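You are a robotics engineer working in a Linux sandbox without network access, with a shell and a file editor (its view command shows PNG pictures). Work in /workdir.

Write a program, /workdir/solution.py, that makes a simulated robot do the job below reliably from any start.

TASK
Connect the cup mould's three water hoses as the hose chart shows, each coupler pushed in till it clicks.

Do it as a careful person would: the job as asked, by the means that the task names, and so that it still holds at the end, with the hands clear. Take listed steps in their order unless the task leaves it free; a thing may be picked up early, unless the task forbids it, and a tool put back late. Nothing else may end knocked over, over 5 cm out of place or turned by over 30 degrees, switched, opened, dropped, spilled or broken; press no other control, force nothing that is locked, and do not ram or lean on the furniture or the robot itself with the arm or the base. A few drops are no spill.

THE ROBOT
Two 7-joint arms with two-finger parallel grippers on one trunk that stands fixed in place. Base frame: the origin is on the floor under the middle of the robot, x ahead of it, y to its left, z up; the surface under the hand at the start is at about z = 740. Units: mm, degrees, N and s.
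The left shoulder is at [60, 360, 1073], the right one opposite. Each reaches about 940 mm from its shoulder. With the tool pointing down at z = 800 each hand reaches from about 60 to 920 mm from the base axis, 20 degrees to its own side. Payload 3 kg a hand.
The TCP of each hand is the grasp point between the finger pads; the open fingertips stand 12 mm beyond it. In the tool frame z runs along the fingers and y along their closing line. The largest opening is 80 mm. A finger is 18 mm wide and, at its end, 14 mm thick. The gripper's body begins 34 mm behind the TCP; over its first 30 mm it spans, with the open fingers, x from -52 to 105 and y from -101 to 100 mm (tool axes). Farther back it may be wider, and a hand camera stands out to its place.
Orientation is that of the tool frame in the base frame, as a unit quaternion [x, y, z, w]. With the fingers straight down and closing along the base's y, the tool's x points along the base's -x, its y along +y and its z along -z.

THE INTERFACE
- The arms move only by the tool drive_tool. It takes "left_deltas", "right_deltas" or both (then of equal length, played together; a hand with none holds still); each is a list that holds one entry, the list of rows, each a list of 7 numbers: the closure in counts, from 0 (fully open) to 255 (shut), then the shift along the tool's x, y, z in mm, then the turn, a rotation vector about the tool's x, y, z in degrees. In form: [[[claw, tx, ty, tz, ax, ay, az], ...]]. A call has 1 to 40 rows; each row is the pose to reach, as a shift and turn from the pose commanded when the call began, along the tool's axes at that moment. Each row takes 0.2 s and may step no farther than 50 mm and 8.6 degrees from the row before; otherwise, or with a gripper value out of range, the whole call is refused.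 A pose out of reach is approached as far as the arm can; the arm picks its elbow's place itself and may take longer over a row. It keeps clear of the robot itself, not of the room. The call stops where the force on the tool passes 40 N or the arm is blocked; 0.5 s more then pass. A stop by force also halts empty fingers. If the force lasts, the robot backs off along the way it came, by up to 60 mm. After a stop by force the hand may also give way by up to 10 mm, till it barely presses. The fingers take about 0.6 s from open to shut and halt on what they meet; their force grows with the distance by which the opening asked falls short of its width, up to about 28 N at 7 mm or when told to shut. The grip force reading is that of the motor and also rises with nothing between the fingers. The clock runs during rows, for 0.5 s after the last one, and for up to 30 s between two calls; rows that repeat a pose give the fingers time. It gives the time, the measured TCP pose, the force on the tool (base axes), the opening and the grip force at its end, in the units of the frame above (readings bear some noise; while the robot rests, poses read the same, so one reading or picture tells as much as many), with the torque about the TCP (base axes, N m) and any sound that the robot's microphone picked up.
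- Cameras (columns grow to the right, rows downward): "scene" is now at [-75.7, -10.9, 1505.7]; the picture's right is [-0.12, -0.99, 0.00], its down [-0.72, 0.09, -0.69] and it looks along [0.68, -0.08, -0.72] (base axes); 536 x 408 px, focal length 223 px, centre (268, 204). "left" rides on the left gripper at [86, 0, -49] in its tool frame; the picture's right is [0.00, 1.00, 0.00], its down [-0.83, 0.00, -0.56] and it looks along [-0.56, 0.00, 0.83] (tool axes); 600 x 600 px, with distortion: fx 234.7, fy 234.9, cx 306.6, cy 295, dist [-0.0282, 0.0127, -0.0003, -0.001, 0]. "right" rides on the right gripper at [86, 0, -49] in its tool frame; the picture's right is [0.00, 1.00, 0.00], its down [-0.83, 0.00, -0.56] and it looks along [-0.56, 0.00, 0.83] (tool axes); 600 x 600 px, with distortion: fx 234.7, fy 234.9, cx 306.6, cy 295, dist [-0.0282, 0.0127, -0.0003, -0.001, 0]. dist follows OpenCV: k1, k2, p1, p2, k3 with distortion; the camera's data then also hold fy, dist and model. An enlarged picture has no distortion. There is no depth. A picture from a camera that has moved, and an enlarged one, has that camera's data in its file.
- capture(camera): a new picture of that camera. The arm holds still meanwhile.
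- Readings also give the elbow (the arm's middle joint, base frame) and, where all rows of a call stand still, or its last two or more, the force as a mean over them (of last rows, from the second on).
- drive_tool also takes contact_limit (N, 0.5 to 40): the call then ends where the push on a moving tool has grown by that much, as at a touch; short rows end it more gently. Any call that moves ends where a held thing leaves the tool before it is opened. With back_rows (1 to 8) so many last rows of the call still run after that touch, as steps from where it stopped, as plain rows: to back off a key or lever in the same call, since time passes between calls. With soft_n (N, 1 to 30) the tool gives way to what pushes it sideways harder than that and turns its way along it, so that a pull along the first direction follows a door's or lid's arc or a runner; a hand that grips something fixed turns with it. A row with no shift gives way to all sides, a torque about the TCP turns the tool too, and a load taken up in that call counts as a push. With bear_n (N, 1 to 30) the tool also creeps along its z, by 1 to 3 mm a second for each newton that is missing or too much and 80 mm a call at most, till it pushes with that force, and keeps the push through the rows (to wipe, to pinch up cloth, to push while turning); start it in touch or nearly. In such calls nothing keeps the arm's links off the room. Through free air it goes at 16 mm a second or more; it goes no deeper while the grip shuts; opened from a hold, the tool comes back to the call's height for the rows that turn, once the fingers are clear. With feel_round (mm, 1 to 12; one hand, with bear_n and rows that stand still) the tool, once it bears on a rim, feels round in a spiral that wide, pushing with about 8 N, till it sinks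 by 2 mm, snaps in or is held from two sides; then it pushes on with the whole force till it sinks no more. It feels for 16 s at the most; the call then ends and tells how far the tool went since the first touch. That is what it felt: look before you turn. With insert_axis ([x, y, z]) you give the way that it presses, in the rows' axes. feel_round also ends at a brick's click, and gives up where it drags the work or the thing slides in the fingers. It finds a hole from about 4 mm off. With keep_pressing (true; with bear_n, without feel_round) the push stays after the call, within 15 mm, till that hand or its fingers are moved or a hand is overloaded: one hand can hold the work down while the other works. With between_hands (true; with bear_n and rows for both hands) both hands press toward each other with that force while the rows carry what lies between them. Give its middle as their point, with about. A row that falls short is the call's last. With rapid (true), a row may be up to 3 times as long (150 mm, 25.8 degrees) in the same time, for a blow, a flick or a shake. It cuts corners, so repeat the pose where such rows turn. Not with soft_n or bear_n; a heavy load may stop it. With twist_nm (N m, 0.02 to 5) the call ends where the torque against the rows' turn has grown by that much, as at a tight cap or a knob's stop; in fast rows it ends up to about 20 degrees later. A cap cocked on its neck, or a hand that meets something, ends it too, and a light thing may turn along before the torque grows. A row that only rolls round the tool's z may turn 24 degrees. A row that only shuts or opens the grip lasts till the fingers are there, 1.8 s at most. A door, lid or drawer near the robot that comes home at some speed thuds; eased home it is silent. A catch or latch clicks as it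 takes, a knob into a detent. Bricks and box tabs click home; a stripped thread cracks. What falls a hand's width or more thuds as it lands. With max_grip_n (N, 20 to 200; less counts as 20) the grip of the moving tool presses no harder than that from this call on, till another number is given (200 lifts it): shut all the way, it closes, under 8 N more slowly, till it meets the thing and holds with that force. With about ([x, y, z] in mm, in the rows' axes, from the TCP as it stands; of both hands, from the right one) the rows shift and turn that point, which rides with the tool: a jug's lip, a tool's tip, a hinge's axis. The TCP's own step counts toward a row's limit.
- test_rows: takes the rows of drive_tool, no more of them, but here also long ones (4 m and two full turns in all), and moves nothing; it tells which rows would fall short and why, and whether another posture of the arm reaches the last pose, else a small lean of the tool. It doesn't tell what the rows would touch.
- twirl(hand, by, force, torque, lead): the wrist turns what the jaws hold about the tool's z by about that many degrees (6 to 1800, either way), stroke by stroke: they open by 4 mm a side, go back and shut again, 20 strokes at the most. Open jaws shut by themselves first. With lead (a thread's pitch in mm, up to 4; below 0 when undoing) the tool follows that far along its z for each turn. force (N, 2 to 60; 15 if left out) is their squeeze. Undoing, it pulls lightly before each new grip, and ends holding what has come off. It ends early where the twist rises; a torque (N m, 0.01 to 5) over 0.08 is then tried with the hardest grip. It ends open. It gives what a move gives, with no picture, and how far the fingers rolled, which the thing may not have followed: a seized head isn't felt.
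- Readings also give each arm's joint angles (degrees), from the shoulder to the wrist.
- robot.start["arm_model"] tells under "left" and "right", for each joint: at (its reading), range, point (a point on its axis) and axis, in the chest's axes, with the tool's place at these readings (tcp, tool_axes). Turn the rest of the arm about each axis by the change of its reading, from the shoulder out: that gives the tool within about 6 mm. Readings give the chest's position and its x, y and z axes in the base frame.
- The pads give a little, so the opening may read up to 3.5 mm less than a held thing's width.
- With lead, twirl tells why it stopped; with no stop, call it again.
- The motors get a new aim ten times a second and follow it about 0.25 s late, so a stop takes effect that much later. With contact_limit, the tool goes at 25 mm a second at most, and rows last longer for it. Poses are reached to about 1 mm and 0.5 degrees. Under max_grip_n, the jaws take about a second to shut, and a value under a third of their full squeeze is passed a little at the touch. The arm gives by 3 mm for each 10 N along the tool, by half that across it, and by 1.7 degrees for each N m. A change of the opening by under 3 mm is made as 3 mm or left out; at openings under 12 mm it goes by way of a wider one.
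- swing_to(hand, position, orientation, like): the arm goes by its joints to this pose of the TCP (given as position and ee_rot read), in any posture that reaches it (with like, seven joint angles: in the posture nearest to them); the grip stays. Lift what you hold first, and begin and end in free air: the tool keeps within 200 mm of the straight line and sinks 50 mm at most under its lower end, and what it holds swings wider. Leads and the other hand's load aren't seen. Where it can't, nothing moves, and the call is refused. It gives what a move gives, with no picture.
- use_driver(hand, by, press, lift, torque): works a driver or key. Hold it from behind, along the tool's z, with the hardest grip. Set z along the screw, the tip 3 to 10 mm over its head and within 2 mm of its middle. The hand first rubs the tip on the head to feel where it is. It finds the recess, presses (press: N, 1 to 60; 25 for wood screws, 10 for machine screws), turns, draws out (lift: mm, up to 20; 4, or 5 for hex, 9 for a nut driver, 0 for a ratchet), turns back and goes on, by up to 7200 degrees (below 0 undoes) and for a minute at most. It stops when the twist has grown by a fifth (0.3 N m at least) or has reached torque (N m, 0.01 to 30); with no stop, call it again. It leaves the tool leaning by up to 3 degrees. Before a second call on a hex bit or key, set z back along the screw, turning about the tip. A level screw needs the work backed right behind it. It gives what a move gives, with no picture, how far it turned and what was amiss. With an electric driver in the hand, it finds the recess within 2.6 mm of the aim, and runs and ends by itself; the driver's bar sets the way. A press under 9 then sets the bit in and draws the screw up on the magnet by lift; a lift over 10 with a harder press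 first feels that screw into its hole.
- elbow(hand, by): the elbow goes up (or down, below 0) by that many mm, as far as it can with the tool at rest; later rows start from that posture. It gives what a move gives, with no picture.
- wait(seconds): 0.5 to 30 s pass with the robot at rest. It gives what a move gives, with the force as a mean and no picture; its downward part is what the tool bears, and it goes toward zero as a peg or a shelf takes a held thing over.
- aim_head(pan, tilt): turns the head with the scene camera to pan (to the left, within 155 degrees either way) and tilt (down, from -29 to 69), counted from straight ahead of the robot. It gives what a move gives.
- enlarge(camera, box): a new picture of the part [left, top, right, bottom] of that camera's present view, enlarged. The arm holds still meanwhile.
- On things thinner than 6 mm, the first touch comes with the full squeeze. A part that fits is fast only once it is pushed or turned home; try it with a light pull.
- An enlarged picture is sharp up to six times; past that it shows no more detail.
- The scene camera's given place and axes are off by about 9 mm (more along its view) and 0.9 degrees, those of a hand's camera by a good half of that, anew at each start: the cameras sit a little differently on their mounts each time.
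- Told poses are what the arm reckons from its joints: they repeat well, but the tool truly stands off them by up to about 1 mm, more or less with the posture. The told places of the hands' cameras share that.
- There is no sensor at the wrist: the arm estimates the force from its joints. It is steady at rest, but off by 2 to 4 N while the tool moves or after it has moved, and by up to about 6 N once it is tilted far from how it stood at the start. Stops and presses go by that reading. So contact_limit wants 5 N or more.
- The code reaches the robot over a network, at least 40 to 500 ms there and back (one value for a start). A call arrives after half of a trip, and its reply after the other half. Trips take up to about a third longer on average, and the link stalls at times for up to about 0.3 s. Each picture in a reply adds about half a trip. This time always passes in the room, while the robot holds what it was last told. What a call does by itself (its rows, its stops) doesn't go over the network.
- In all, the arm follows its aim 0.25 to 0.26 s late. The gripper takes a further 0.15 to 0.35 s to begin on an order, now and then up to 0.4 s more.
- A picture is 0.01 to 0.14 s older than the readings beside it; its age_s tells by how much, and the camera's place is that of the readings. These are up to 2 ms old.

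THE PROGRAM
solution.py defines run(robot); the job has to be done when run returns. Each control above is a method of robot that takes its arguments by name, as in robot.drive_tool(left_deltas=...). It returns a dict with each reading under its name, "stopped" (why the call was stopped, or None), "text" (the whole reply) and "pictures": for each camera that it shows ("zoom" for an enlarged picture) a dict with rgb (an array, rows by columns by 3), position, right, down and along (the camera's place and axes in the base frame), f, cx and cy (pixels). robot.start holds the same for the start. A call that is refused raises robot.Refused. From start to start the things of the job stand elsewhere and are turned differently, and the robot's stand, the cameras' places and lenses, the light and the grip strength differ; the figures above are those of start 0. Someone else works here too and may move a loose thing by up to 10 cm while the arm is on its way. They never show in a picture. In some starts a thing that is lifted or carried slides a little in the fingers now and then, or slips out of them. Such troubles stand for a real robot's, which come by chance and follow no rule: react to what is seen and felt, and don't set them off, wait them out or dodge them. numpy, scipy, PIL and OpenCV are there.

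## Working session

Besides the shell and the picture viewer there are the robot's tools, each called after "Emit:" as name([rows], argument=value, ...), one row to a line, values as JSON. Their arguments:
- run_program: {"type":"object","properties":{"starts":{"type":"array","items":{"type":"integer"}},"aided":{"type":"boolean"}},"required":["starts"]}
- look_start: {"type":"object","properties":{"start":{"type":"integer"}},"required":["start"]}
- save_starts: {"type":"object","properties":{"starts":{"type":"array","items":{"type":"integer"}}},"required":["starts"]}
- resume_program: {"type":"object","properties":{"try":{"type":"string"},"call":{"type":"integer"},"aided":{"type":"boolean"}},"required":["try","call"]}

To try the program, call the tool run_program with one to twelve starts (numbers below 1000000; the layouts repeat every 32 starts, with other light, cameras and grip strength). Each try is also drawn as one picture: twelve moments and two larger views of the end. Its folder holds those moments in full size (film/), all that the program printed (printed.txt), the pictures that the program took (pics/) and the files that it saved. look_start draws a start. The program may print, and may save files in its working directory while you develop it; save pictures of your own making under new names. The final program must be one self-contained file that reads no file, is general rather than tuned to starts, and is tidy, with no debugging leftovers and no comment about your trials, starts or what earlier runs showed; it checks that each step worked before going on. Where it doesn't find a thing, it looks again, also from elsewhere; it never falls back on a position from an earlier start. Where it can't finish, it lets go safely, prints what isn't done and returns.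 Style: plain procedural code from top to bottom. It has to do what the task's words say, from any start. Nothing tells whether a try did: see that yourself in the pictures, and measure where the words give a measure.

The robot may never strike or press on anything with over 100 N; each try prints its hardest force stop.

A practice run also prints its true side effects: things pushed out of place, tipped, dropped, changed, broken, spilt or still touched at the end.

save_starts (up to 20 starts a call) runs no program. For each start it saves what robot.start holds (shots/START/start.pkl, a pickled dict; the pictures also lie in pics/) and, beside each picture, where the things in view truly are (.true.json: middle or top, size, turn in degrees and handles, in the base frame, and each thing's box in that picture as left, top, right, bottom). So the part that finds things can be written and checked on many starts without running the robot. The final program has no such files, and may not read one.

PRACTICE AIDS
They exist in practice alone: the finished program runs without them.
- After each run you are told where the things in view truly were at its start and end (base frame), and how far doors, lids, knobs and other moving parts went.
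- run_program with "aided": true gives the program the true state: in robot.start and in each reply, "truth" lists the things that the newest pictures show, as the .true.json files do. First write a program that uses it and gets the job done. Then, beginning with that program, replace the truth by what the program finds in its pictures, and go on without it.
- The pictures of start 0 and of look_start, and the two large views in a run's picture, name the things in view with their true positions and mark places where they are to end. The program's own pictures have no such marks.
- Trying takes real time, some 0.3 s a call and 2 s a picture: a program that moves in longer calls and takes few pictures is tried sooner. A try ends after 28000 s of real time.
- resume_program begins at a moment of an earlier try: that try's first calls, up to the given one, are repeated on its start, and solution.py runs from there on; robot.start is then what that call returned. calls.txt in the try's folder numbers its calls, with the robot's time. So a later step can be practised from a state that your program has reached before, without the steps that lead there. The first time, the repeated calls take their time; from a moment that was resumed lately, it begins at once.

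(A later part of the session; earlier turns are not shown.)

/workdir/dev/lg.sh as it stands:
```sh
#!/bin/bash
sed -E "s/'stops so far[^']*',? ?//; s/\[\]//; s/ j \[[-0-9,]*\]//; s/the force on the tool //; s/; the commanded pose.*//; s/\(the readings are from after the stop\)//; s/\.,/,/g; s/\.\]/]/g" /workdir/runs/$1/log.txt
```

Emit:
run_program(starts=[22,20,14,7,9,13,19,21,24,25], aided=true)

```text
start 22: the program ran to its end; ended at 448 s after 250 calls; force stops 0; side effects: none; picture: runs/016_start22/film.png
truly, at the start (base frame, mm): blue hose middle [444.0, 29.0, 745.0]; blue coupler middle [559.0, 80.0, 749.0], turned -2.0 degrees; blue coupler middle [556.0, -30.0, 749.0], turned -3.0 degrees; black hose middle [553.0, -308.0, 749.0]; black coupler middle [502.0, -179.0, 749.0], turned 149.0 degrees; black coupler middle [417.0, -315.0, 749.0], turned -141.0 degrees; red hose middle [525.0, -289.0, 745.0]; red coupler middle [665.0, -224.0, 749.0], turned -30.0 degrees; red coupler middle [638.0, -393.0, 749.0], turned -11.0 degrees; steel dowel middle [590.0, -655.0, 768.0], turned -90.0 degrees
truly, at the end (base frame, mm): blue hose middle [606.0, 14.0, 774.0]; blue coupler middle [714.0, 98.0, 790.0], turned -85.0 degrees; blue coupler middle [714.0, -70.0, 790.0], turned -81.0 degrees; black hose middle [603.0, -190.0, 777.0]; black coupler middle [714.0, -250.0, 790.0], turned -91.0 degrees; black coupler middle [714.0, -130.0, 790.0], turned 96.0 degrees; red hose middle [617.0, -16.0, 784.0]; red coupler middle [714.0, 161.0, 790.0], turned -87.0 degrees; red coupler middle [714.0, -190.0, 790.0], turned -92.0 degrees; steel dowel middle [646.0, -655.0, 768.0], turned -90.0 degrees; steel dowel middle [590.0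, -655.0, 768.0], turned -90.0 degrees; dowel block middle [618.0, -655.0, 751.0], turned -90.0 degrees; finger pad middle [508.0, -666.0, 755.0], turned -90.0 degrees; riser block middle [548.0, 720.0, 762.0], turned -90.0 degrees; locating ring middle [703.0, 767.0, 745.0], turned -90.0 degrees; riser block middle [548.0, 795.0, 762.0], turned -90.0 degrees
All three hoses are connected.

start 20: the program ran to its end; ended at 273 s after 193 calls; force stops 0; side effects: none; picture: runs/016_start20/film.png
truly, at the start (base frame, mm): blue hose middle [532.0, -60.0, 751.0]; blue coupler middle [628.0, 9.0, 750.0], turned -170.0 degrees; blue coupler middle [654.0, -65.0, 750.0], turned -158.0 degrees; black hose middle [557.0, -48.0, 745.0]; black coupler middle [680.0, -40.0, 749.0], turned -24.0 degrees; black coupler middle [641.0, -144.0, 749.0], turned -24.0 degrees; red hose middle [513.0, -373.0, 745.0]; red coupler middle [624.0, -266.0, 749.0], turned 15.0 degrees; red coupler middle [654.0, -434.0, 749.0], turned -4.0 degrees
truly, at the end (base frame, mm): blue hose middle [567.0, -75.0, 761.0]; blue coupler middle [606.0, 66.0, 750.0], turned -127.0 degrees; blue coupler middle [714.0, -120.0, 789.0], turned 5.0 degrees; black hose middle [562.0, -59.0, 745.0]; black coupler middle [690.0, -41.0, 749.0], turned -18.0 degrees; black coupler middle [644.0, -159.0, 749.0], turned -23.0 degrees; red hose middle [518.0, -435.0, 745.0]; red coupler middle [627.0, -361.0, 749.0], turned 5.0 degrees; red coupler middle [652.0, -435.0, 749.0], turned 24.0 degrees; riser block middle [548.0, 670.0, 762.0], turned -90.0 degrees; steel dowel middle [646.0, -705.0, 768.0], turned -90.0 degrees; steel dowel middle [590.0, -705.0, 768.0],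 turned -90.0 degrees; dowel block middle [618.0, -705.0, 751.0], turned -90.0 degrees; locating ring middle [703.0, 717.0, 745.0], turned -90.0 degrees; finger pad middle [508.0, -716.0, 755.0], turned -90.0 degrees; riser block middle [548.0, 745.0, 762.0], turned -90.0 degrees
Not connected: black at 2, black at 4, blue at FLOW, red at RETURN, red at 3

start 14: the program ran to its end; ended at 369 s after 201 calls; force stops 0; side effects: none; picture: runs/016_start14/film.png
truly, at the start (base frame, mm): blue hose middle [535.0, 245.0, 745.0]; blue coupler middle [651.0, 294.0, 749.0], turned -2.0 degrees; blue coupler middle [645.0, 184.0, 749.0], turned -5.0 degrees; black hose middle [444.0, -86.0, 745.0]; black coupler middle [535.0, 0.0, 749.0], turned 17.0 degrees; black coupler middle [568.0, -104.0, 749.0], turned 13.0 degrees; red hose middle [529.0, -211.0, 745.0]; red coupler middle [648.0, -113.0, 749.0], turned 8.0 degrees; red coupler middle [666.0, -282.0, 749.0], turned -5.0 degrees; hose chart middle [938.0, 35.0, 873.0], turned -88.0 degrees; steel dowel middle [590.0, -555.0, 768.0], turned -90.0 degrees; steel dowel middle [646.0, -555.0, 768.0], turned -90.0 degrees; dowel block middle [618.0, -555.0, 751.0], turned -90.0 degrees; finger pad middle [508.0, -566.0, 755.0], turned -90.0 degrees
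truly, at the end (base frame, mm): blue hose middle [606.0, 113.0, 773.0]; blue coupler middle [714.0, 198.0, 790.0], turned -86.0 degrees; blue coupler middle [714.0, 30.0, 790.0], turned -86.0 degrees; black hose middle [603.0, -90.0, 774.0]; black coupler middle [714.0, -30.0, 790.0], turned -89.0 degrees; black coupler middle [714.0, -150.0, 790.0], turned -85.0 degrees; red hose middle [617.0, 85.0, 781.0]; red coupler middle [714.0, 261.0, 790.0], turned -87.0 degrees; red coupler middle [714.0, -90.0, 790.0], turned 53.0 degrees; steel dowel middle [646.0, -555.0, 768.0], turned -90.0 degrees; steel dowel middle [590.0, -555.0, 768.0], turned -90.0 degrees; dowel block middle [618.0, -555.0, 751.0], turned -90.0 degrees; finger pad middle [508.0, -566.0, 755.0], turned -90.0 degrees; gripper finger middle [508.0, -679.0, 780.0], turned 90.0 degrees; riser block middle [548.0, 820.0, 762.0], turned -90.0 degrees; gripper finger middle [508.0, -861.0, 780.0], turned -90.0 degrees
All three hoses are connected.

start 7: the program ran to its end; ended at 413 s after 232 calls; force stops 0; side effects: none; picture: runs/016_start7/film.png
truly, at the start (base frame, mm): blue hose middle [594.0, 209.0, 745.0]; blue coupler middle [718.0, 227.0, 749.0], turned -17.0 degrees; blue coupler middle [685.0, 122.0, 749.0], turned -19.0 degrees; black hose middle [605.0, -24.0, 745.0]; black coupler middle [730.0, -17.0, 749.0], turned -23.0 degrees; black coupler middle [688.0, -119.0, 749.0], turned -21.0 degrees; red hose middle [589.0, -333.0, 745.0]; red coupler middle [682.0, -210.0, 749.0], turned 24.0 degrees; red coupler middle [738.0, -371.0, 749.0], turned 5.0 degrees
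truly, at the end (base frame, mm): blue hose middle [656.0, 14.0, 773.0]; blue coupler middle [764.0, 98.0, 790.0], turned -89.0 degrees; blue coupler middle [764.0, -70.0, 790.0], turned -88.0 degrees; black hose middle [653.0, -190.0, 774.0]; black coupler middle [764.0, -130.0, 790.0], turned -86.0 degrees; black coupler middle [764.0, -250.0, 790.0], turned -86.0 degrees; red hose middle [667.0, -15.0, 781.0]; red coupler middle [764.0, 161.0, 790.0], turned -87.0 degrees; red coupler middle [764.0, -190.0, 790.0], turned -85.0 degrees; steel dowel middle [640.0, -655.0, 768.0], turned -90.0 degrees; steel dowel middle [696.0, -655.0, 768.0], turned -90.0 degrees; dowel block middle [668.0, -655.0, 751.0], turned -90.0 degrees; finger pad middle [558.0, -666.0, 755.0], turned -90.0 degrees; riser block middle [598.0, 720.0, 762.0], turned -90.0 degrees; riser block middle [598.0, 795.0, 762.0], turned -90.0 degrees; gripper finger middle [558.0, -779.0, 780.0], turned 90.0 degrees
All three hoses are connected.

start 9: the program ran to its end; ended at 412 s after 201 calls; force stops 0; side effects: none; picture: runs/016_start9/film.png
truly, at the start (base frame, mm): blue hose middle [555.0, 293.0, 745.0]; blue coupler middle [680.0, 278.0, 749.0], turned -32.0 degrees; blue coupler middle [620.0, 185.0, 749.0], turned -35.0 degrees; black hose middle [550.0, 40.0, 745.0]; black coupler middle [661.0, 99.0, 749.0], turned 2.0 degrees; black coupler middle [665.0, -11.0, 749.0], turned 3.0 degrees; red hose middle [547.0, -180.0, 745.0]; red coupler middle [664.0, -80.0, 749.0], turned 12.0 degrees; red coupler middle [684.0, -249.0, 749.0], turned -7.0 degrees
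truly, at the end (base frame, mm): blue hose middle [606.0, 64.0, 773.0]; blue coupler middle [714.0, 148.0, 790.0], turned -85.0 degrees; blue coupler middle [714.0, -20.0, 790.0], turned -52.0 degrees; black hose middle [603.0, -140.0, 774.0]; black coupler middle [714.0, -80.0, 790.0], turned -87.0 degrees; black coupler middle [715.0, -200.0, 790.0], turned -61.0 degrees; red hose middle [617.0, 36.0, 781.0]; red coupler middle [714.0, 212.0, 790.0], turned -79.0 degrees; red coupler middle [714.0, -139.0, 790.0], turned -74.0 degrees; steel dowel middle [646.0, -605.0, 768.0], turned -90.0 degrees; steel dowel middle [590.0, -605.0, 768.0], turned -90.0 degrees; dowel block middle [618.0, -605.0, 751.0], turned -90.0 degrees; finger pad middle [508.0, -616.0, 755.0], turned -90.0 degrees; gripper finger middle [508.0, -728.0, 780.0], turned 90.0 degrees; riser block middle [548.0, 770.0, 762.0], turned -90.0 degrees; locating ring middle [703.0, 817.0, 745.0], turned -90.0 degrees
All three hoses are connected.

start 13: the program ran to its end; ended at 353 s after 202 calls; force stops 0; side effects: none; picture: runs/016_start13/film.png
truly, at the start (base frame, mm): blue hose middle [509.0, 144.0, 745.0]; blue coupler middle [634.0, 155.0, 749.0], turned -17.0 degrees; blue coupler middle [595.0, 52.0, 749.0], turned -28.0 degrees; black hose middle [581.0, -37.0, 745.0]; black coupler middle [686.0, 27.0, 749.0], turned 6.0 degrees; black coupler middle [697.0, -57.0, 749.0], turned 20.0 degrees; red hose middle [566.0, -199.0, 745.0]; red coupler middle [709.0, -152.0, 749.0], turned -18.0 degrees; red coupler middle [670.0, -314.0, 749.0], turned -26.0 degrees; steel dowel middle [640.0, -655.0, 768.0], turned -90.0 degrees
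truly, at the end (base frame, mm): blue hose middle [656.0, 14.0, 773.0]; blue coupler middle [764.0, 98.0, 790.0], turned -82.0 degrees; blue coupler middle [764.0, -70.0, 790.0], turned -53.0 degrees; black hose middle [653.0, -190.0, 774.0]; black coupler middle [764.0, -130.0, 790.0], turned -86.0 degrees; black coupler middle [764.0, -250.0, 790.0], turned -84.0 degrees; red hose middle [667.0, -15.0, 781.0]; red coupler middle [764.0, 161.0, 790.0], turned -87.0 degrees; red coupler middle [764.0, -190.0, 790.0], turned 80.0 degrees; steel dowel middle [640.0, -655.0, 768.0], turned -90.0 degrees; steel dowel middle [696.0, -655.0, 768.0], turned -90.0 degrees; dowel block middle [668.0, -655.0, 751.0], turned -90.0 degrees; finger pad middle [558.0, -666.0, 755.0], turned -90.0 degrees; riser block middle [598.0, 720.0, 762.0], turned -90.0 degrees; riser block middle [598.0, 795.0, 762.0], turned -90.0 degrees; gripper finger middle [558.0, -779.0, 780.0], turned 90.0 degrees
All three hoses are connected.

start 19: the program ran to its end; ended at 319 s after 187 calls; force stops 0; side effects: none; picture: runs/016_start19/film.png
truly, at the start (base frame, mm): blue hose middle [429.0, 303.0, 745.0]; blue coupler middle [553.0, 319.0, 749.0], turned -19.0 degrees; blue coupler middle [518.0, 215.0, 749.0], turned -24.0 degrees; black hose middle [514.0, 152.0, 745.0]; black coupler middle [630.0, 215.0, 749.0], turned -10.0 degrees; black coupler middle [622.0, 105.0, 749.0], turned -5.0 degrees; red hose middle [459.0, -198.0, 745.0]; red coupler middle [520.0, -57.0, 749.0], turned 38.0 degrees; red coupler middle [613.0, -199.0, 749.0], turned 19.0 degrees; hose chart middle [894.0, 74.0, 873.0], turned -90.0 degrees; steel dowel middle [596.0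, -505.0, 768.0], turned -90.0 degrees; steel dowel middle [540.0, -505.0, 768.0], turned -90.0 degrees; dowel block middle [568.0, -505.0, 751.0], turned -90.0 degrees
truly, at the end (base frame, mm): blue hose middle [556.0, 163.0, 773.0]; blue coupler middle [664.0, 248.0, 790.0], turned -85.0 degrees; blue coupler middle [664.0, 80.0, 790.0], turned -85.0 degrees; black hose middle [554.0, -55.0, 774.0]; black coupler middle [664.0, 20.0, 790.0], turned -88.0 degrees; black coupler middle [664.0, -100.0, 790.0], turned -86.0 degrees; red hose middle [567.0, 135.0, 782.0]; red coupler middle [664.0, 311.0, 790.0], turned -87.0 degrees; red coupler middle [664.0, -40.0, 790.0], turned 85.0 degrees; steel dowel middle [596.0, -505.0, 768.0], turned -90.0 degrees; steel dowel middle [540.0, -505.0, 768.0], turned -90.0 degrees; dowel block middle [568.0, -505.0, 751.0], turned -90.0 degrees; finger pad middle [458.0, -516.0, 755.0], turned -90.0 degrees; gripper finger middle [458.0, -629.0, 780.0], turned 90.0 degrees; leaflet middle [872.0, -720.0, 873.0], turned -90.0 degrees; gripper finger middle [458.0, -811.0, 780.0], turned -90.0 degrees
All three hoses are connected.

start 21: the program ran to its end; ended at 389 s after 183 calls; force stops 0; side effects: none; picture: runs/016_start21/film.png
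truly, at the start (base frame, mm): blue hose middle [479.0, 286.0, 745.0]; blue coupler middle [604.0, 288.0, 749.0], turned -24.0 degrees; blue coupler middle [559.0, 188.0, 749.0], turned -26.0 degrees; black hose middle [505.0, 110.0, 745.0]; black coupler middle [629.0, 89.0, 749.0], turned -36.0 degrees; black coupler middle [565.0, 0.0, 749.0], turned -34.0 degrees; red hose middle [535.0, -177.0, 745.0]; red coupler middle [632.0, -57.0, 749.0], turned 22.0 degrees; red coupler middle [683.0, -220.0, 749.0], turned 3.0 degrees
truly, at the end (base frame, mm): blue hose middle [606.0, 114.0, 773.0]; blue coupler middle [714.0, 198.0, 790.0], turned -86.0 degrees; blue coupler middle [714.0, 30.0, 790.0], turned -88.0 degrees; black hose middle [603.0, -90.0, 774.0]; black coupler middle [714.0, -30.0, 790.0], turned -88.0 degrees; black coupler middle [714.0, -150.0, 790.0], turned 33.0 degrees; red hose middle [617.0, 86.0, 781.0]; red coupler middle [714.0, 262.0, 790.0], turned -85.0 degrees; red coupler middle [714.0, -89.0, 790.0], turned -89.0 degrees; steel dowel middle [646.0, -555.0, 768.0], turned -90.0 degrees; steel dowel middle [590.0, -555.0, 768.0], turned -90.0 degrees; dowel block middle [618.0, -555.0, 751.0], turned -90.0 degrees; finger pad middle [508.0, -566.0, 755.0], turned -90.0 degrees; gripper finger middle [508.0, -678.0, 780.0], turned 90.0 degrees; riser block middle [548.0, 820.0, 762.0], turned -90.0 degrees; gripper finger middle [508.0, -861.0, 780.0], turned -90.0 degrees
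All three hoses are connected.

start 24: the program ran to its end; ended at 335 s after 201 calls; force stops 0; side effects: none; picture: runs/016_start24/film.png
truly, at the start (base frame, mm): blue hose middle [592.0, 227.0, 745.0]; blue coupler middle [706.0, 280.0, 749.0], turned 0.0 degrees; blue coupler middle [704.0, 170.0, 749.0], turned -3.0 degrees; black hose middle [538.0, 46.0, 745.0]; black coupler middle [663.0, 54.0, 749.0], turned -22.0 degrees; black coupler middle [622.0, -48.0, 749.0], turned -21.0 degrees; red hose middle [544.0, -162.0, 745.0]; red coupler middle [690.0, -115.0, 749.0], turned -12.0 degrees; red coupler middle [644.0, -279.0, 749.0], turned -23.0 degrees
truly, at the end (base frame, mm): blue hose middle [656.0, 64.0, 773.0]; blue coupler middle [764.0, 148.0, 790.0], turned -86.0 degrees; blue coupler middle [764.0, -20.0, 790.0], turned -86.0 degrees; black hose middle [653.0, -140.0, 774.0]; black coupler middle [764.0, -80.0, 790.0], turned -88.0 degrees; black coupler middle [764.0, -200.0, 790.0], turned -69.0 degrees; red hose middle [667.0, 35.0, 781.0]; red coupler middle [764.0, 211.0, 790.0], turned -87.0 degrees; red coupler middle [764.0, -140.0, 790.0], turned 85.0 degrees; steel dowel middle [640.0, -605.0, 768.0], turned -90.0 degrees; steel dowel middle [696.0, -605.0, 768.0], turned -90.0 degrees; dowel block middle [668.0, -605.0, 751.0], turned -90.0 degrees; finger pad middle [558.0, -616.0, 755.0], turned -90.0 degrees; gripper finger middle [558.0, -729.0, 780.0], turned 90.0 degrees; riser block middle [598.0, 770.0, 762.0], turned -90.0 degrees; riser block middle [598.0, 845.0, 762.0], turned -90.0 degrees
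All three hoses are connected.

start 25: the program ran to its end; ended at 358 s after 216 calls; force stops 0; side effects: none; picture: runs/016_start25/film.png
truly, at the start (base frame, mm): blue hose middle [522.0, 110.0, 747.0]; blue coupler middle [593.0, 211.0, 749.0], turned 26.0 degrees; blue coupler middle [648.0, 118.0, 749.0], turned 40.0 degrees; black hose middle [508.0, 38.0, 746.0]; black coupler middle [631.0, 43.0, 750.0], turned 156.0 degrees; black coupler middle [591.0, -59.0, 749.0], turned -23.0 degrees; red hose middle [527.0, -230.0, 745.0]; red coupler middle [630.0, -116.0, 749.0], turned 19.0 degrees; red coupler middle [672.0, -281.0, 749.0], turned 0.0 degrees; steel dowel middle [590.0, -605.0, 768.0], turned -90.0 degrees; finger pad middle [508.0, -616.0, 755.0], turned -90.0 degrees; steel dowel middle [646.0, -605.0, 768.0], turned -90.0 degrees; dowel block middle [618.0, -605.0, 751.0], turned -90.0 degrees; hose chart middle [937.0, 11.0, 873.0], turned -88.0 degrees
truly, at the end (base frame, mm): blue hose middle [606.0, 61.0, 772.0]; blue coupler middle [714.0, 148.0, 789.0], turned -70.0 degrees; blue coupler middle [714.0, -20.0, 790.0], turned 38.0 degrees; black hose middle [603.0, -140.0, 774.0]; black coupler middle [714.0, -80.0, 790.0], turned -84.0 degrees; black coupler middle [715.0, -200.0, 790.0], turned -87.0 degrees; red hose middle [617.0, 36.0, 780.0]; red coupler middle [714.0, 212.0, 790.0], turned -87.0 degrees; red coupler middle [714.0, -139.0, 790.0], turned 83.0 degrees; steel dowel middle [646.0, -605.0, 768.0], turned -90.0 degrees; steel dowel middle [590.0, -605.0, 768.0], turned -90.0 degrees; dowel block middle [618.0, -605.0, 751.0], turned -90.0 degrees; finger pad middle [508.0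, -616.0, 755.0], turned -90.0 degrees; gripper finger middle [508.0, -728.0, 780.0], turned 90.0 degrees; riser block middle [548.0, 770.0, 762.0], turned -90.0 degrees; locating ring middle [703.0, 817.0, 745.0], turned -90.0 degrees
All three hoses are connected.
```

```bash
cd /workdir/dev && python3 sm.py 016
```

```text
== 7 | 30 clear:R | 45 r:4 ok | 65 r:2 ok | 85 l:1 | 101 r:1 ok | 123 l:F ok | 145 r:R | 161 r:R | 175 l:R ok | 197 r:3 ok | CHECK DONE 232
== 9 | 30 clear:R | 45 r:4 ok | 65 r:2 ok | 85 l:1 ok | 107 l:F ok | 127 r:R | 143 l:R ok | 166 r:3 ok | CHECK DONE 201
== 13 | 30 clear:R | 45 r:4 ok | 65 r:2 ok | 85 r:1 ok | 105 l:F ok | 127 plug:R | 144 l:R ok | 167 r:3 ok | CHECK DONE 202
== 14 | 30 clear:R | 45 r:4 ok | 65 r:2 ok | 85 l:1 ok | 107 l:F ok | 127 r:R | 143 l:R ok | 166 r:3 ok | CHECK DONE 201
== 19 | 30 clear:R | 45 r:4 ok | 65 l:2 again ok | 91 l:1 ok | 111 l:F ok | 131 l:R ok | 152 r:3 ok | CHECK 2.00 DONE 187
== 20 | 30 plug:1 | 45 r:1 ok | 65 clear:R | 80 clear:F | 95 plug:4 !drag | 107 plug:4 !drag | 119 plug:4 !drag | 131 plug:4 !drag | 143 plug:4 !drag | 155 plug:4=None | 158 plug:4 !drag | 170 plug:4 !drag | 182 plug:4 !drag PRINT Not connected: black at 2, black at 4, blue at FLOW, red at RETURN, red at 3 193
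== 21 | 30 clear:R | 45 r:4 ok | 65 r:2 ok | 85 l:1 ok | 107 l:F ok | 127 l:R ok | 148 r:3 ok | CHECK DONE 183
== 22 | 30 turn:2 | 45 r:2 ok | 65 plug:4 | 80 plug:4 | 95 clear:R | 110 r:4 ok | 130 r:1 again ok | 154 l:F ok | 176 r:R | 193 l:R ok | 215 r:3 ok | CHECK DONE 250
== 24 | 30 clear:R | 45 r:4 ok | 65 r:2 ok | 85 l:1 ok | 107 l:F ok | 127 r:R | 143 l:R ok | 166 r:3 ok | CHECK DONE 201
== 25 | 30 clear:R | 45 r:4 ok | 65 l:F ok | 87 clear:1 | 104 r:2 ok | 124 r:1 ok | 144 r:R | 158 l:R ok | 181 r:3 ok | CHECK DONE 216
```

```bash
cd /workdir/dev; ls; wc -l p*.py main.py wrap.py; cat mk.sh; cat p1_head.py p2_geo.py
```

```text
cal.pkl
cal0.py
calls.sh
dv.py
ed.py
geo.py
ik.py
init.txt
lay.py
lg.sh
lib0.py
m.py
main.py
mk.sh
mont.py
old1
p1_head.py
p2_geo.py
p3_ports.py
p4_coup.py
p5_move.py
p6_plan.py
p7_act.py
sm.py
sm.sh
st.py
state.py
sv.py
t1.py
t10.py
t11.py
t12.py
t13.py
t2.py
t3.py
t4.py
t5.py
t6.py
t7.py
t8.py
t9.py
wrap.py
x1.py
x2.py
x3.py
   40 p1_head.py
   97 p2_geo.py
  109 p3_ports.py
  172 p4_coup.py
  140 p5_move.py
  223 p6_plan.py
  246 p7_act.py
   33 main.py
   60 wrap.py
 1120 total
#!/bin/bash
cd /workdir/dev; cat p1_head.py p2_geo.py p3_ports.py p4_coup.py p5_move.py p6_plan.py p7_act.py "$@" > ../solution.py; python3 -m py_compile ../solution.py
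"""Connect the cup mould's three water hoses as the hose chart shows.

Lengths are in mm, angles in degrees and forces in N. A pose is [x, y, z, yaw, pitch] in the
base frame. A hand at yaw 0 and pitch 0 points down with its camera behind it; pitch leans
its fingers forward. A coupler's pose is that of the joint between its sleeve and its
hexagon, heading for the nipple, with the hexagon's roll as a sixth number.
"""
import itertools

import cv2
import numpy as np
from scipy.ndimage import map_coordinates
from scipy.optimize import least_squares, minimize
from scipy.spatial.distance import cdist
from scipy.spatial.transform import Rotation

HANDS = {"left": 1, "right": -1}
SHOULDERS = {hand: np.array([60.0, 360.0 * side, 1073.0]) for hand, side in HANDS.items()}
PORTS = ("RETURN", "FLOW", "1", "2", "3", "4")
CHART = {"black": ("2", "4"), "blue": ("FLOW", "1"), "red": ("RETURN", "3")}
COLOURS = tuple(CHART)
OUTER = "red"  # this hose spans the other two
UP = np.array([0.0, 0.0, 1.0])

TABLE_Z = 740.0
TABLE_DEPTH = 330.0  # from the ports to the front edge
PORT_HEIGHT = 50.0
HANGING_HEIGHT = 36.0  # of a hose that is plugged in at both ends
BLOCK_HEIGHT = 100.0
MANIFOLD_PITCH = 64.0
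MOULD_PITCH = 60.0

SLEEVE_RADIUS = 8.8
HOSE_RADIUS = 3.5
HOSE_AT, CONE_AT, GRIP_AT, SHOULDER_AT, TIP_AT = -28.2, -22.4, -12.0, 12.0, 24.8

LEAN = 15.0  # keeps the gripper's body off the block while a coupler is held level
SEAT = np.array([0.0, 0.0, -5.5, -LEAN])
SLEEVE_OPENING, HOSE_OPENING = 28.0, 22.0
HOSE_GRIP_HEIGHT = 7.5


# ---------------------------------------------------------------- geometry

def frame(yaw, pitch=0.0, roll=0.0):
    """Matrix whose columns are forward, left and up."""
    return Rotation.from_euler("ZYX", [yaw, -pitch, roll], degrees=True).as_matrix()


def place(pose, points):
    """Base coordinates of points given as forward, left and up of a pose."""
    return pose[:3] + np.asarray(points, float) @ frame(*pose[3:5]).T


def relative(pose, points):
    """Forward, left and up of a pose for points given in base coordinates."""
    return (np.asarray(points)[..., :3] - pose[:3]) @ frame(*pose[3:5])


def shifted(pose, forward=0.0, left=0.0, up=0.0, yaw=0.0, pitch=0.0):
    """A pose moved along its own level axes."""
    return pose[:5] + np.r_[frame(pose[3]) @ [forward, left, up], yaw, pitch]


def lattice(*axes):
    """All combinations of the given values, one to a row."""
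    return np.stack(np.meshgrid(*axes, indexing="ij"), -1).reshape(-1, len(axes)).astype(float)


def rings(count, *sections):
    """Points round the forward axis, for sections given as place and radius."""
    turn = np.arange(count) * 2 * np.pi / count
    return np.vstack([np.c_[np.full(count, at), r * np.cos(turn), r * np.sin(turn)] for at, r in sections])


def wrapped(angle, middle=0.0):
    return (angle - middle + 180) % 360 - 180 + middle


# ---------------------------------------------------------------- pictures

def ramp(values, none, full):
    return np.clip((values - none) / (full - none), 0, 1)


def camera(picture, mount):
    """The pinhole camera of a picture, corrected by the shift and turn of its mount."""
    axes = np.array([picture["right"], picture["down"], picture["along"]])
    return {"at": picture["position"] + mount[:3] @ axes,
            "axes": Rotation.from_rotvec(mount[3:], degrees=True).as_matrix() @ axes,
            "f": picture["f"], "centre": np.array([picture["cx"], picture["cy"]]) - 0.5}


def view_of(picture, mount):
    """A camera together with maps, from 0 to 1, of how much each pixel shows each colour."""
    rgb = cv2.GaussianBlur(picture["rgb"].astype(np.float32), (0, 0), 0.7)
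    tint = np.log((rgb + 8) / (rgb[..., 1:2] + 8))
    cast = np.median(np.vstack([tint[np.abs(tint).max(2) < 0.28], np.zeros(3)]), 0)
    red, _, blue = np.float32(tint - cast).transpose(2, 0, 1)
    view = dict(camera(picture, mount), picture=picture)
    view["brass"] = ramp(-blue, 0.1, 0.5) * ramp(red, -0.06, 0.04) * ramp(red, 0.75, 0.5)
    view["red"] = ramp(red, 0.2, 0.7) * (1 - view["brass"])
    view["blue"] = ramp(blue - red, 0.25, 0.85)
    coloured = np.clip(view["brass"] + view["red"] + view["blue"], 0, 1)
    light = rgb.max(2)
    ground = np.percentile(light[:400][coloured[:400] < 0.5], 60)
    view["black"] = ramp(light / ground, 0.72, 0.47) * (1 - coloured)
    return view


def project(view, points):
    seen = (np.asarray(points) - view["at"]) @ view["axes"].T
    return seen[..., :2] / np.maximum(seen[..., 2:], 1) * view["f"] + view["centre"]


def back_project(view, pixels, origin, normal=UP):
    """Where the pixels' rays meet the plane through origin."""
    flat = (np.asarray(pixels, float) - view["centre"]) / view["f"]
    rays = np.concatenate([flat, np.ones_like(flat[..., :1])], -1) @ view["axes"]
    return view["at"] + rays * ((origin - view["at"]) @ normal / (rays @ normal))[..., None]


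def sample(view, name, points):
    """A colour map's values at points in space; 0 outside the picture."""
    pixels = project(view, points)
    return map_coordinates(view[name], [pixels[..., 1], pixels[..., 0]], order=1)


def outline(view, points):
    """The convex outline of points in the picture, in sixteenths of a pixel."""
    return cv2.convexHull(np.clip(project(view, points) * 16, -1e6, 1e6).round().astype(np.int32))


def blobs(mask, least, most=np.inf):
    """Centres of a mask's patches with an area in the given range."""
    _, _, stats, centres = cv2.connectedComponentsWithStats(mask.astype(np.uint8))
    return centres[1:][(stats[1:, 4] >= least) & (stats[1:, 4] <= most)]
```

```bash
cd /workdir/dev; cat p6_plan.py
```

```text
# ---------------------------------------------------------------- planning

FINGER_POINTS = lattice([-6, 6], range(-26, 27, 13), [5])
HAND_POINTS = np.vstack([lattice([-10, 10], [-30, 0, 30], [-12]),
                         lattice([-10, 10], [-45, 45], [15]),
                         lattice([-30, 0, 30], range(-104, 105, 16), [36]),
                         lattice([42, 54], range(-48, 49, 16), [42]),
                         lattice(range(-108, -30, 19), range(-40, 41, 16), [33, 90])])


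def obstacles(job):
    """Boxes, from the middle of the ports: the blocks on their plates, the chart behind
    them and each coupler that is plugged in."""
    lefts = {name: relative(job["middle"], pose)[1] for name, pose in job["row"].items()}
    left, right = max(lefts.values()), min(lefts.values())
    boxes = [[(0, right - 38, -PORT_HEIGHT), (140, left + 38, BLOCK_HEIGHT - PORT_HEIGHT)],
             [(-6, right - 62, -PORT_HEIGHT), (146, left + 60, 18 - PORT_HEIGHT)],
             [(170, right, -PORT_HEIGHT), (300, left, 230)]]
    boxes += [[(-48, lefts[name] - 10, -10), (0, lefts[name] + 10, 10)] for name in job["plugged"]]
    return np.array(boxes)


def hand_fits(job, pose):
    """Whether a hand can come straight down to a pose without meeting anything fixed, and
    its fingers without meeting a hose that hangs from a port."""
    if np.any(cdist(place(pose, FINGER_POINTS)[:, :2], job["hanging"][:, :2]) < 10):
        return False
    points = relative(job["middle"], place(pose, HAND_POINTS))[:, None]
    low, high = obstacles(job).transpose(1, 0, 2)
    return not np.any(np.all(points[..., :2] > low[:, :2] - 6, 2) & np.all(points < high + 6, 2))


def discs(ends):
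    """What these ends and their hoses cover of the table, as rows of x, y, z and radius."""
    rows = [[*place(end["pose"], [at, 0, 0]), radius] for end in ends
            for at, radius in ((-20, 9), (-11, 9), (-2, 9), (6, 10), (20, 5))]
    rows += [[*pose[:3], HOSE_RADIUS] for end in ends for pose in end["hose"]]
    return np.array(rows).reshape(-1, 4)


def finger_room(lying, grip, opening, ahead):
    """The least distance from what lies on the table to the strips where the fingers come
    down, each drawn out to that far ahead."""
    forward, left, _ = relative(np.r_[grip[:4], 0], lying).T
    along = np.maximum(-10 - forward, forward - ahead)
    across = np.abs(np.abs(left) - opening / 2 - 7) - 7
    distance = np.hypot(np.maximum(along, 0), np.maximum(across, 0)) + np.minimum(np.maximum(along, across), 0)
    return np.min(distance - lying[:, 3], initial=np.inf)


def grip_of(coupler):
    """The hand's pose that takes a coupler by its sleeve, ready for plugging."""
    x, y, z = place(coupler, [GRIP_AT - 1.5, 0, 0])
    return np.array([x, y, max(z + 4, TABLE_Z + 15.5), coupler[3], LEAN])


def span(job, colour):
    return np.linalg.norm(np.subtract(*[job["row"][name] for name in CHART[colour]]))


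def loop_area(job, colour):
    """Corners of the part of the table over which a hose hangs once it is plugged in."""
    corners = [[0, -15, 0], [0, 15, 0], [span(job, colour) / 4 - 195, 0, 0]]
    return np.vstack([place(job["row"][name], corners) for name in CHART[colour]])


def clearance(pose, areas):
    """How far a coupler lies outside the convex hulls of all these areas."""
    hulls = [cv2.convexHull(np.float32(area[:, :2])) for area in areas]
    return min([-cv2.pointPolygonTest(hull, (x, y), True) for hull in hulls
                for x, y, _ in place(pose, [[HOSE_AT, 0, 0], [TIP_AT, 0, 0]]).tolist()], default=np.inf)


def open_ports(job, colour):
    return [name for name in CHART[colour] if name not in job["plugged"]]


def hanging_loops(job):
    """The areas under the hoses that are plugged in at both ends."""
    return [loop_area(job, colour) for colour in CHART if not open_ports(job, colour)]


def hands_for(job, pose, name=None):
    """The hands that can take a coupler from that pose, and to a port if one is named; the
    nearer one first. The wrist has to turn it the way that leaves its hose untwisted."""
    grip = grip_of(pose)
    goal = shifted(job["row"][name], -24, 0, 5, 0, LEAN) if name else grip
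    return [hand for hand in sorted(HANDS, key=lambda hand: -HANDS[hand] * (2 * goal[1] + pose[1]))
            if all(in_reach(hand, each) and np.allclose(for_wrist(hand, each), each)
                   for each in (grip, shifted(grip, 30, 0, 135), goal)) and hand_fits(job, grip)]


def can_lift(job, end):
    """Whether an end can be picked up as it lies: not from under a loop, with room for the
    fingers and nothing across its nipple. Less is asked if it was drawn about in vain."""
    pose, lying, slack = end["pose"], discs(job["ends"]), max(job["drags"].count(end["port"]) - 1, 0)
    beside, ahead = (finger_room(lying, grip_of(pose), SLEEVE_OPENING, reach) + 2 * slack for reach in (10, 30))
    return (end["seen"] and misses_near(job, pose) < 2 and beside > 0 and ahead > -6
            and clearance(pose, hanging_loops(job)) > -15 * slack)


def misses_near(job, pose):
    return sum(np.linalg.norm(miss[:2] - pose[:2]) < 15 for miss in job["misses"])


def blockers(job, colour):
    """The ends of other hoses over which this one would hang, the outermost first."""
    depths = [(-clearance(end["pose"], [loop_area(job, colour)]), index) for index, end in enumerate(job["ends"])]
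    ends = [job["ends"][index] for depth, index in sorted(depths) if depth > -15]
    return [end for end in ends if end["colour"] != colour and end["seen"]]


def next_colour(job):
    """The hose to go on with: one that lies on top, is least blocked and is already begun.
    The one that spans the others comes last."""
    loose = {colour for colour in CHART if colour != OUTER and len(open_ports(job, colour)) == 2}
    return min((colour for colour in CHART if open_ports(job, colour)),
               key=lambda colour: (colour == OUTER,
                                   any(end["under"] & loose for end in job["ends"] if end["colour"] == colour),
                                   sum(end["colour"] != OUTER for end in blockers(job, colour)),
                                   len(open_ports(job, colour))))


def options(job):
    """What could be done next, the best first: an end, whether to "turn" it toward the ports,
    "clear" it out of the way or "plug" it in, and the areas that it should stay out of."""
    colour, loops = next_colour(job), hanging_loops(job)
    own = [end for end in job["ends"] if end["colour"] == colour]
    area = loop_area(job, colour)
    swept = np.vstack([area] + [np.vstack([end["pose"][:3], end["hose"][:, :3]]) for end in own])

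    def clearing(end, area):
        return end, "clear", loops + [area] + [loop_area(job, other) for other in set(CHART) - {end["colour"], OUTER}]

    def effort(step):
        end, aim, _ = step
        if aim == "plug":
            return -1 if can_lift(job, end) else job["drags"].count(end["port"]) + 0.5
        return job["drags"].count(end["port"]) + (0 if any(end["colour"] in each["under"] for each in own) else 2)

    first = [(end, "turn", loops) for end, mate in itertools.permutations(job["ends"], 2)
             if end["colour"] == mate["colour"] and end["seen"] and mate["seen"]
             and abs(end["pose"][3] + mate["pose"][3]) / 2 > 90]
    first += [clearing(end, each) for end in blockers(job, colour) for each in (swept, area)
              if len(own) < 2 or colour not in end["under"]]  # else it would carry the hose along
    first = [step for step in first if job["drags"].count(step[0]["port"]) < 4 and len(job["misses"]) < 4]

    # An end goes first if its port leads it away from its mate; else the hose would cross itself.
    leads = [side * (job["row"][end["port"]][1] - mate["pose"][1]) - 1000 * (not end["seen"])
             for side, end, mate in zip((1, -1), own, own[::-1])]
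    either = min(leads, default=0) > 40 or len(job["drags"]) > 12
    steps = [(own[index], "plug", loops) for index in np.argsort(leads)[::-1][:1 + either]]
    steps += [clearing(end, swept) for end in sorted(job["ends"], key=lambda end: clearance(end["pose"], [swept]))
              if end["colour"] != colour and end["seen"] and clearance(end["pose"], [swept]) < 30]
    return first + sorted(steps, key=effort)


def free_places(job, end, aim, areas):
    """Poses to lay an end down at, the best first: near, clear of the areas and the other
    hoses and within its own hose's length. Unless the aim is only to clear it away, they are
    fit for taking it to its port."""
    pose, colour = end["pose"], end["colour"]
    slant, turn = {"turn": (0, 160), "clear": (50, 30), "plug": (50, 110)}[aim]
    yaw = pose[3] + np.clip(np.clip(pose[3], -slant, slant) - pose[3], -turn, turn)
    spots = place(job["middle"], lattice(range(-250, -90, 15), range(-395, 396, 15), [SLEEVE_RADIUS - PORT_HEIGHT]))
    unstrained = place(pose, [-100, 0, 0]) + frame(yaw) @ [100, 0, 0]
    costs = np.abs(np.linalg.norm(spots - unstrained, axis=1) - 50)
    costs += np.maximum(-relative(job["middle"], spots)[:, 0] - (120 if aim == "turn" else 200), 0) * 1.5
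    if aim == "plug":
        costs += 0.6 * np.linalg.norm(spots - place(job["row"][end["port"]], [-110, 0, 0]), axis=1)
    others = discs([dict(other, hose=[]) if other["colour"] == colour else other
                    for other in job["ends"] if other["port"] != end["port"]])
    costs += 8 * (42 - np.min(cdist(spots, others[:, :3]) - others[:, 3], 1, initial=42))
    for name in job["plugged"] & set(CHART[colour]):
        costs[np.linalg.norm(spots - place(job["row"][name], [-40, 0, 0]), axis=1) > span(job, colour) / 2 + 175] = np.inf
    for index in np.argsort(costs)[:np.isfinite(costs).sum()]:
        goal = np.r_[spots[index], yaw, 0]
        if clearance(goal, areas) > 40 and (aim != "plug" or hands_for(job, shifted(goal, 20), end["port"])):
            yield goal


def hose_grips(job, end, aim):
    """Poses on an end's hose with room for the fingers, the best first, each with the length
    of the hose beyond it. A hose is turned by its middle, else drawn from near the coupler."""
    hose, lying, loops = end["hose"], discs(job["ends"]), hanging_loops(job)
    best = len(hose) // 2 if aim == "turn" else 3
    grips = []
    for index in range(3, min(len(hose) - 2, max(best + 8, 34))):
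        grip = np.r_[hose[index, :3], hose[index - 1:index + 3, 3].mean(), 0]
        room = finger_room(lying, grip, HOSE_OPENING, 10)
        if room > -5 and not misses_near(job, grip):
            cost = abs(index - best) + 8 * max(3 - room, 0) + max(-20 - clearance(grip, loops), 0)
            grips.append((cost, grip, 6 * (len(hose) - index)))
    return [each[1:] for each in sorted(grips, key=lambda each: each[0])]


def plan_drag(job, end, aim, areas):
    """A hand, its pose for gripping an end's hose and the pose to take it to, or None."""
    goals = list(free_places(job, end, aim, areas))
    goals = goals[:20] + goals[20:260:6]
    anchors = [place(job["row"][name], [-60, 0, 0]) for name in job["plugged"] & set(CHART[end["colour"]])]

    def possible(hand, pose):
        return (in_reach(hand, pose) and abs(wrist_turn(hand, pose)) < 155 and hand_fits(job, pose)
                and relative(job["middle"], pose)[0] > -TABLE_DEPTH)

    def pull(pose):
        return max([np.linalg.norm(anchor - pose[:3]) for anchor in anchors], default=0)

    for spot, length in hose_grips(job, end, aim):
        grips = [(hand, shifted(spot, up=HOSE_GRIP_HEIGHT, yaw=flip))
                 for hand in sorted(HANDS, key=lambda hand: -HANDS[hand] * spot[1])
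                 for flip in sorted((0, 180), key=lambda flip: abs(wrapped(spot[3] + flip)))]
        grips = [(hand, for_wrist(hand, grip)) for hand, grip in grips if possible(hand, grip)]
        for goal, (hand, grip) in itertools.product(goals, grips):
            x, y, _ = place(goal, relative(end["pose"], grip))
            moved = np.array([x, y, grip[2], grip[3] + goal[3] - end["pose"][3], 0])
            if (pull(moved) <= max(pull(grip), 0.85 * length - 20) and np.allclose(for_wrist(hand, moved), moved)
                    and all(possible(hand, pose) for pose in np.linspace(moved, grip, 8))):
                return hand, grip, moved
    return None
```

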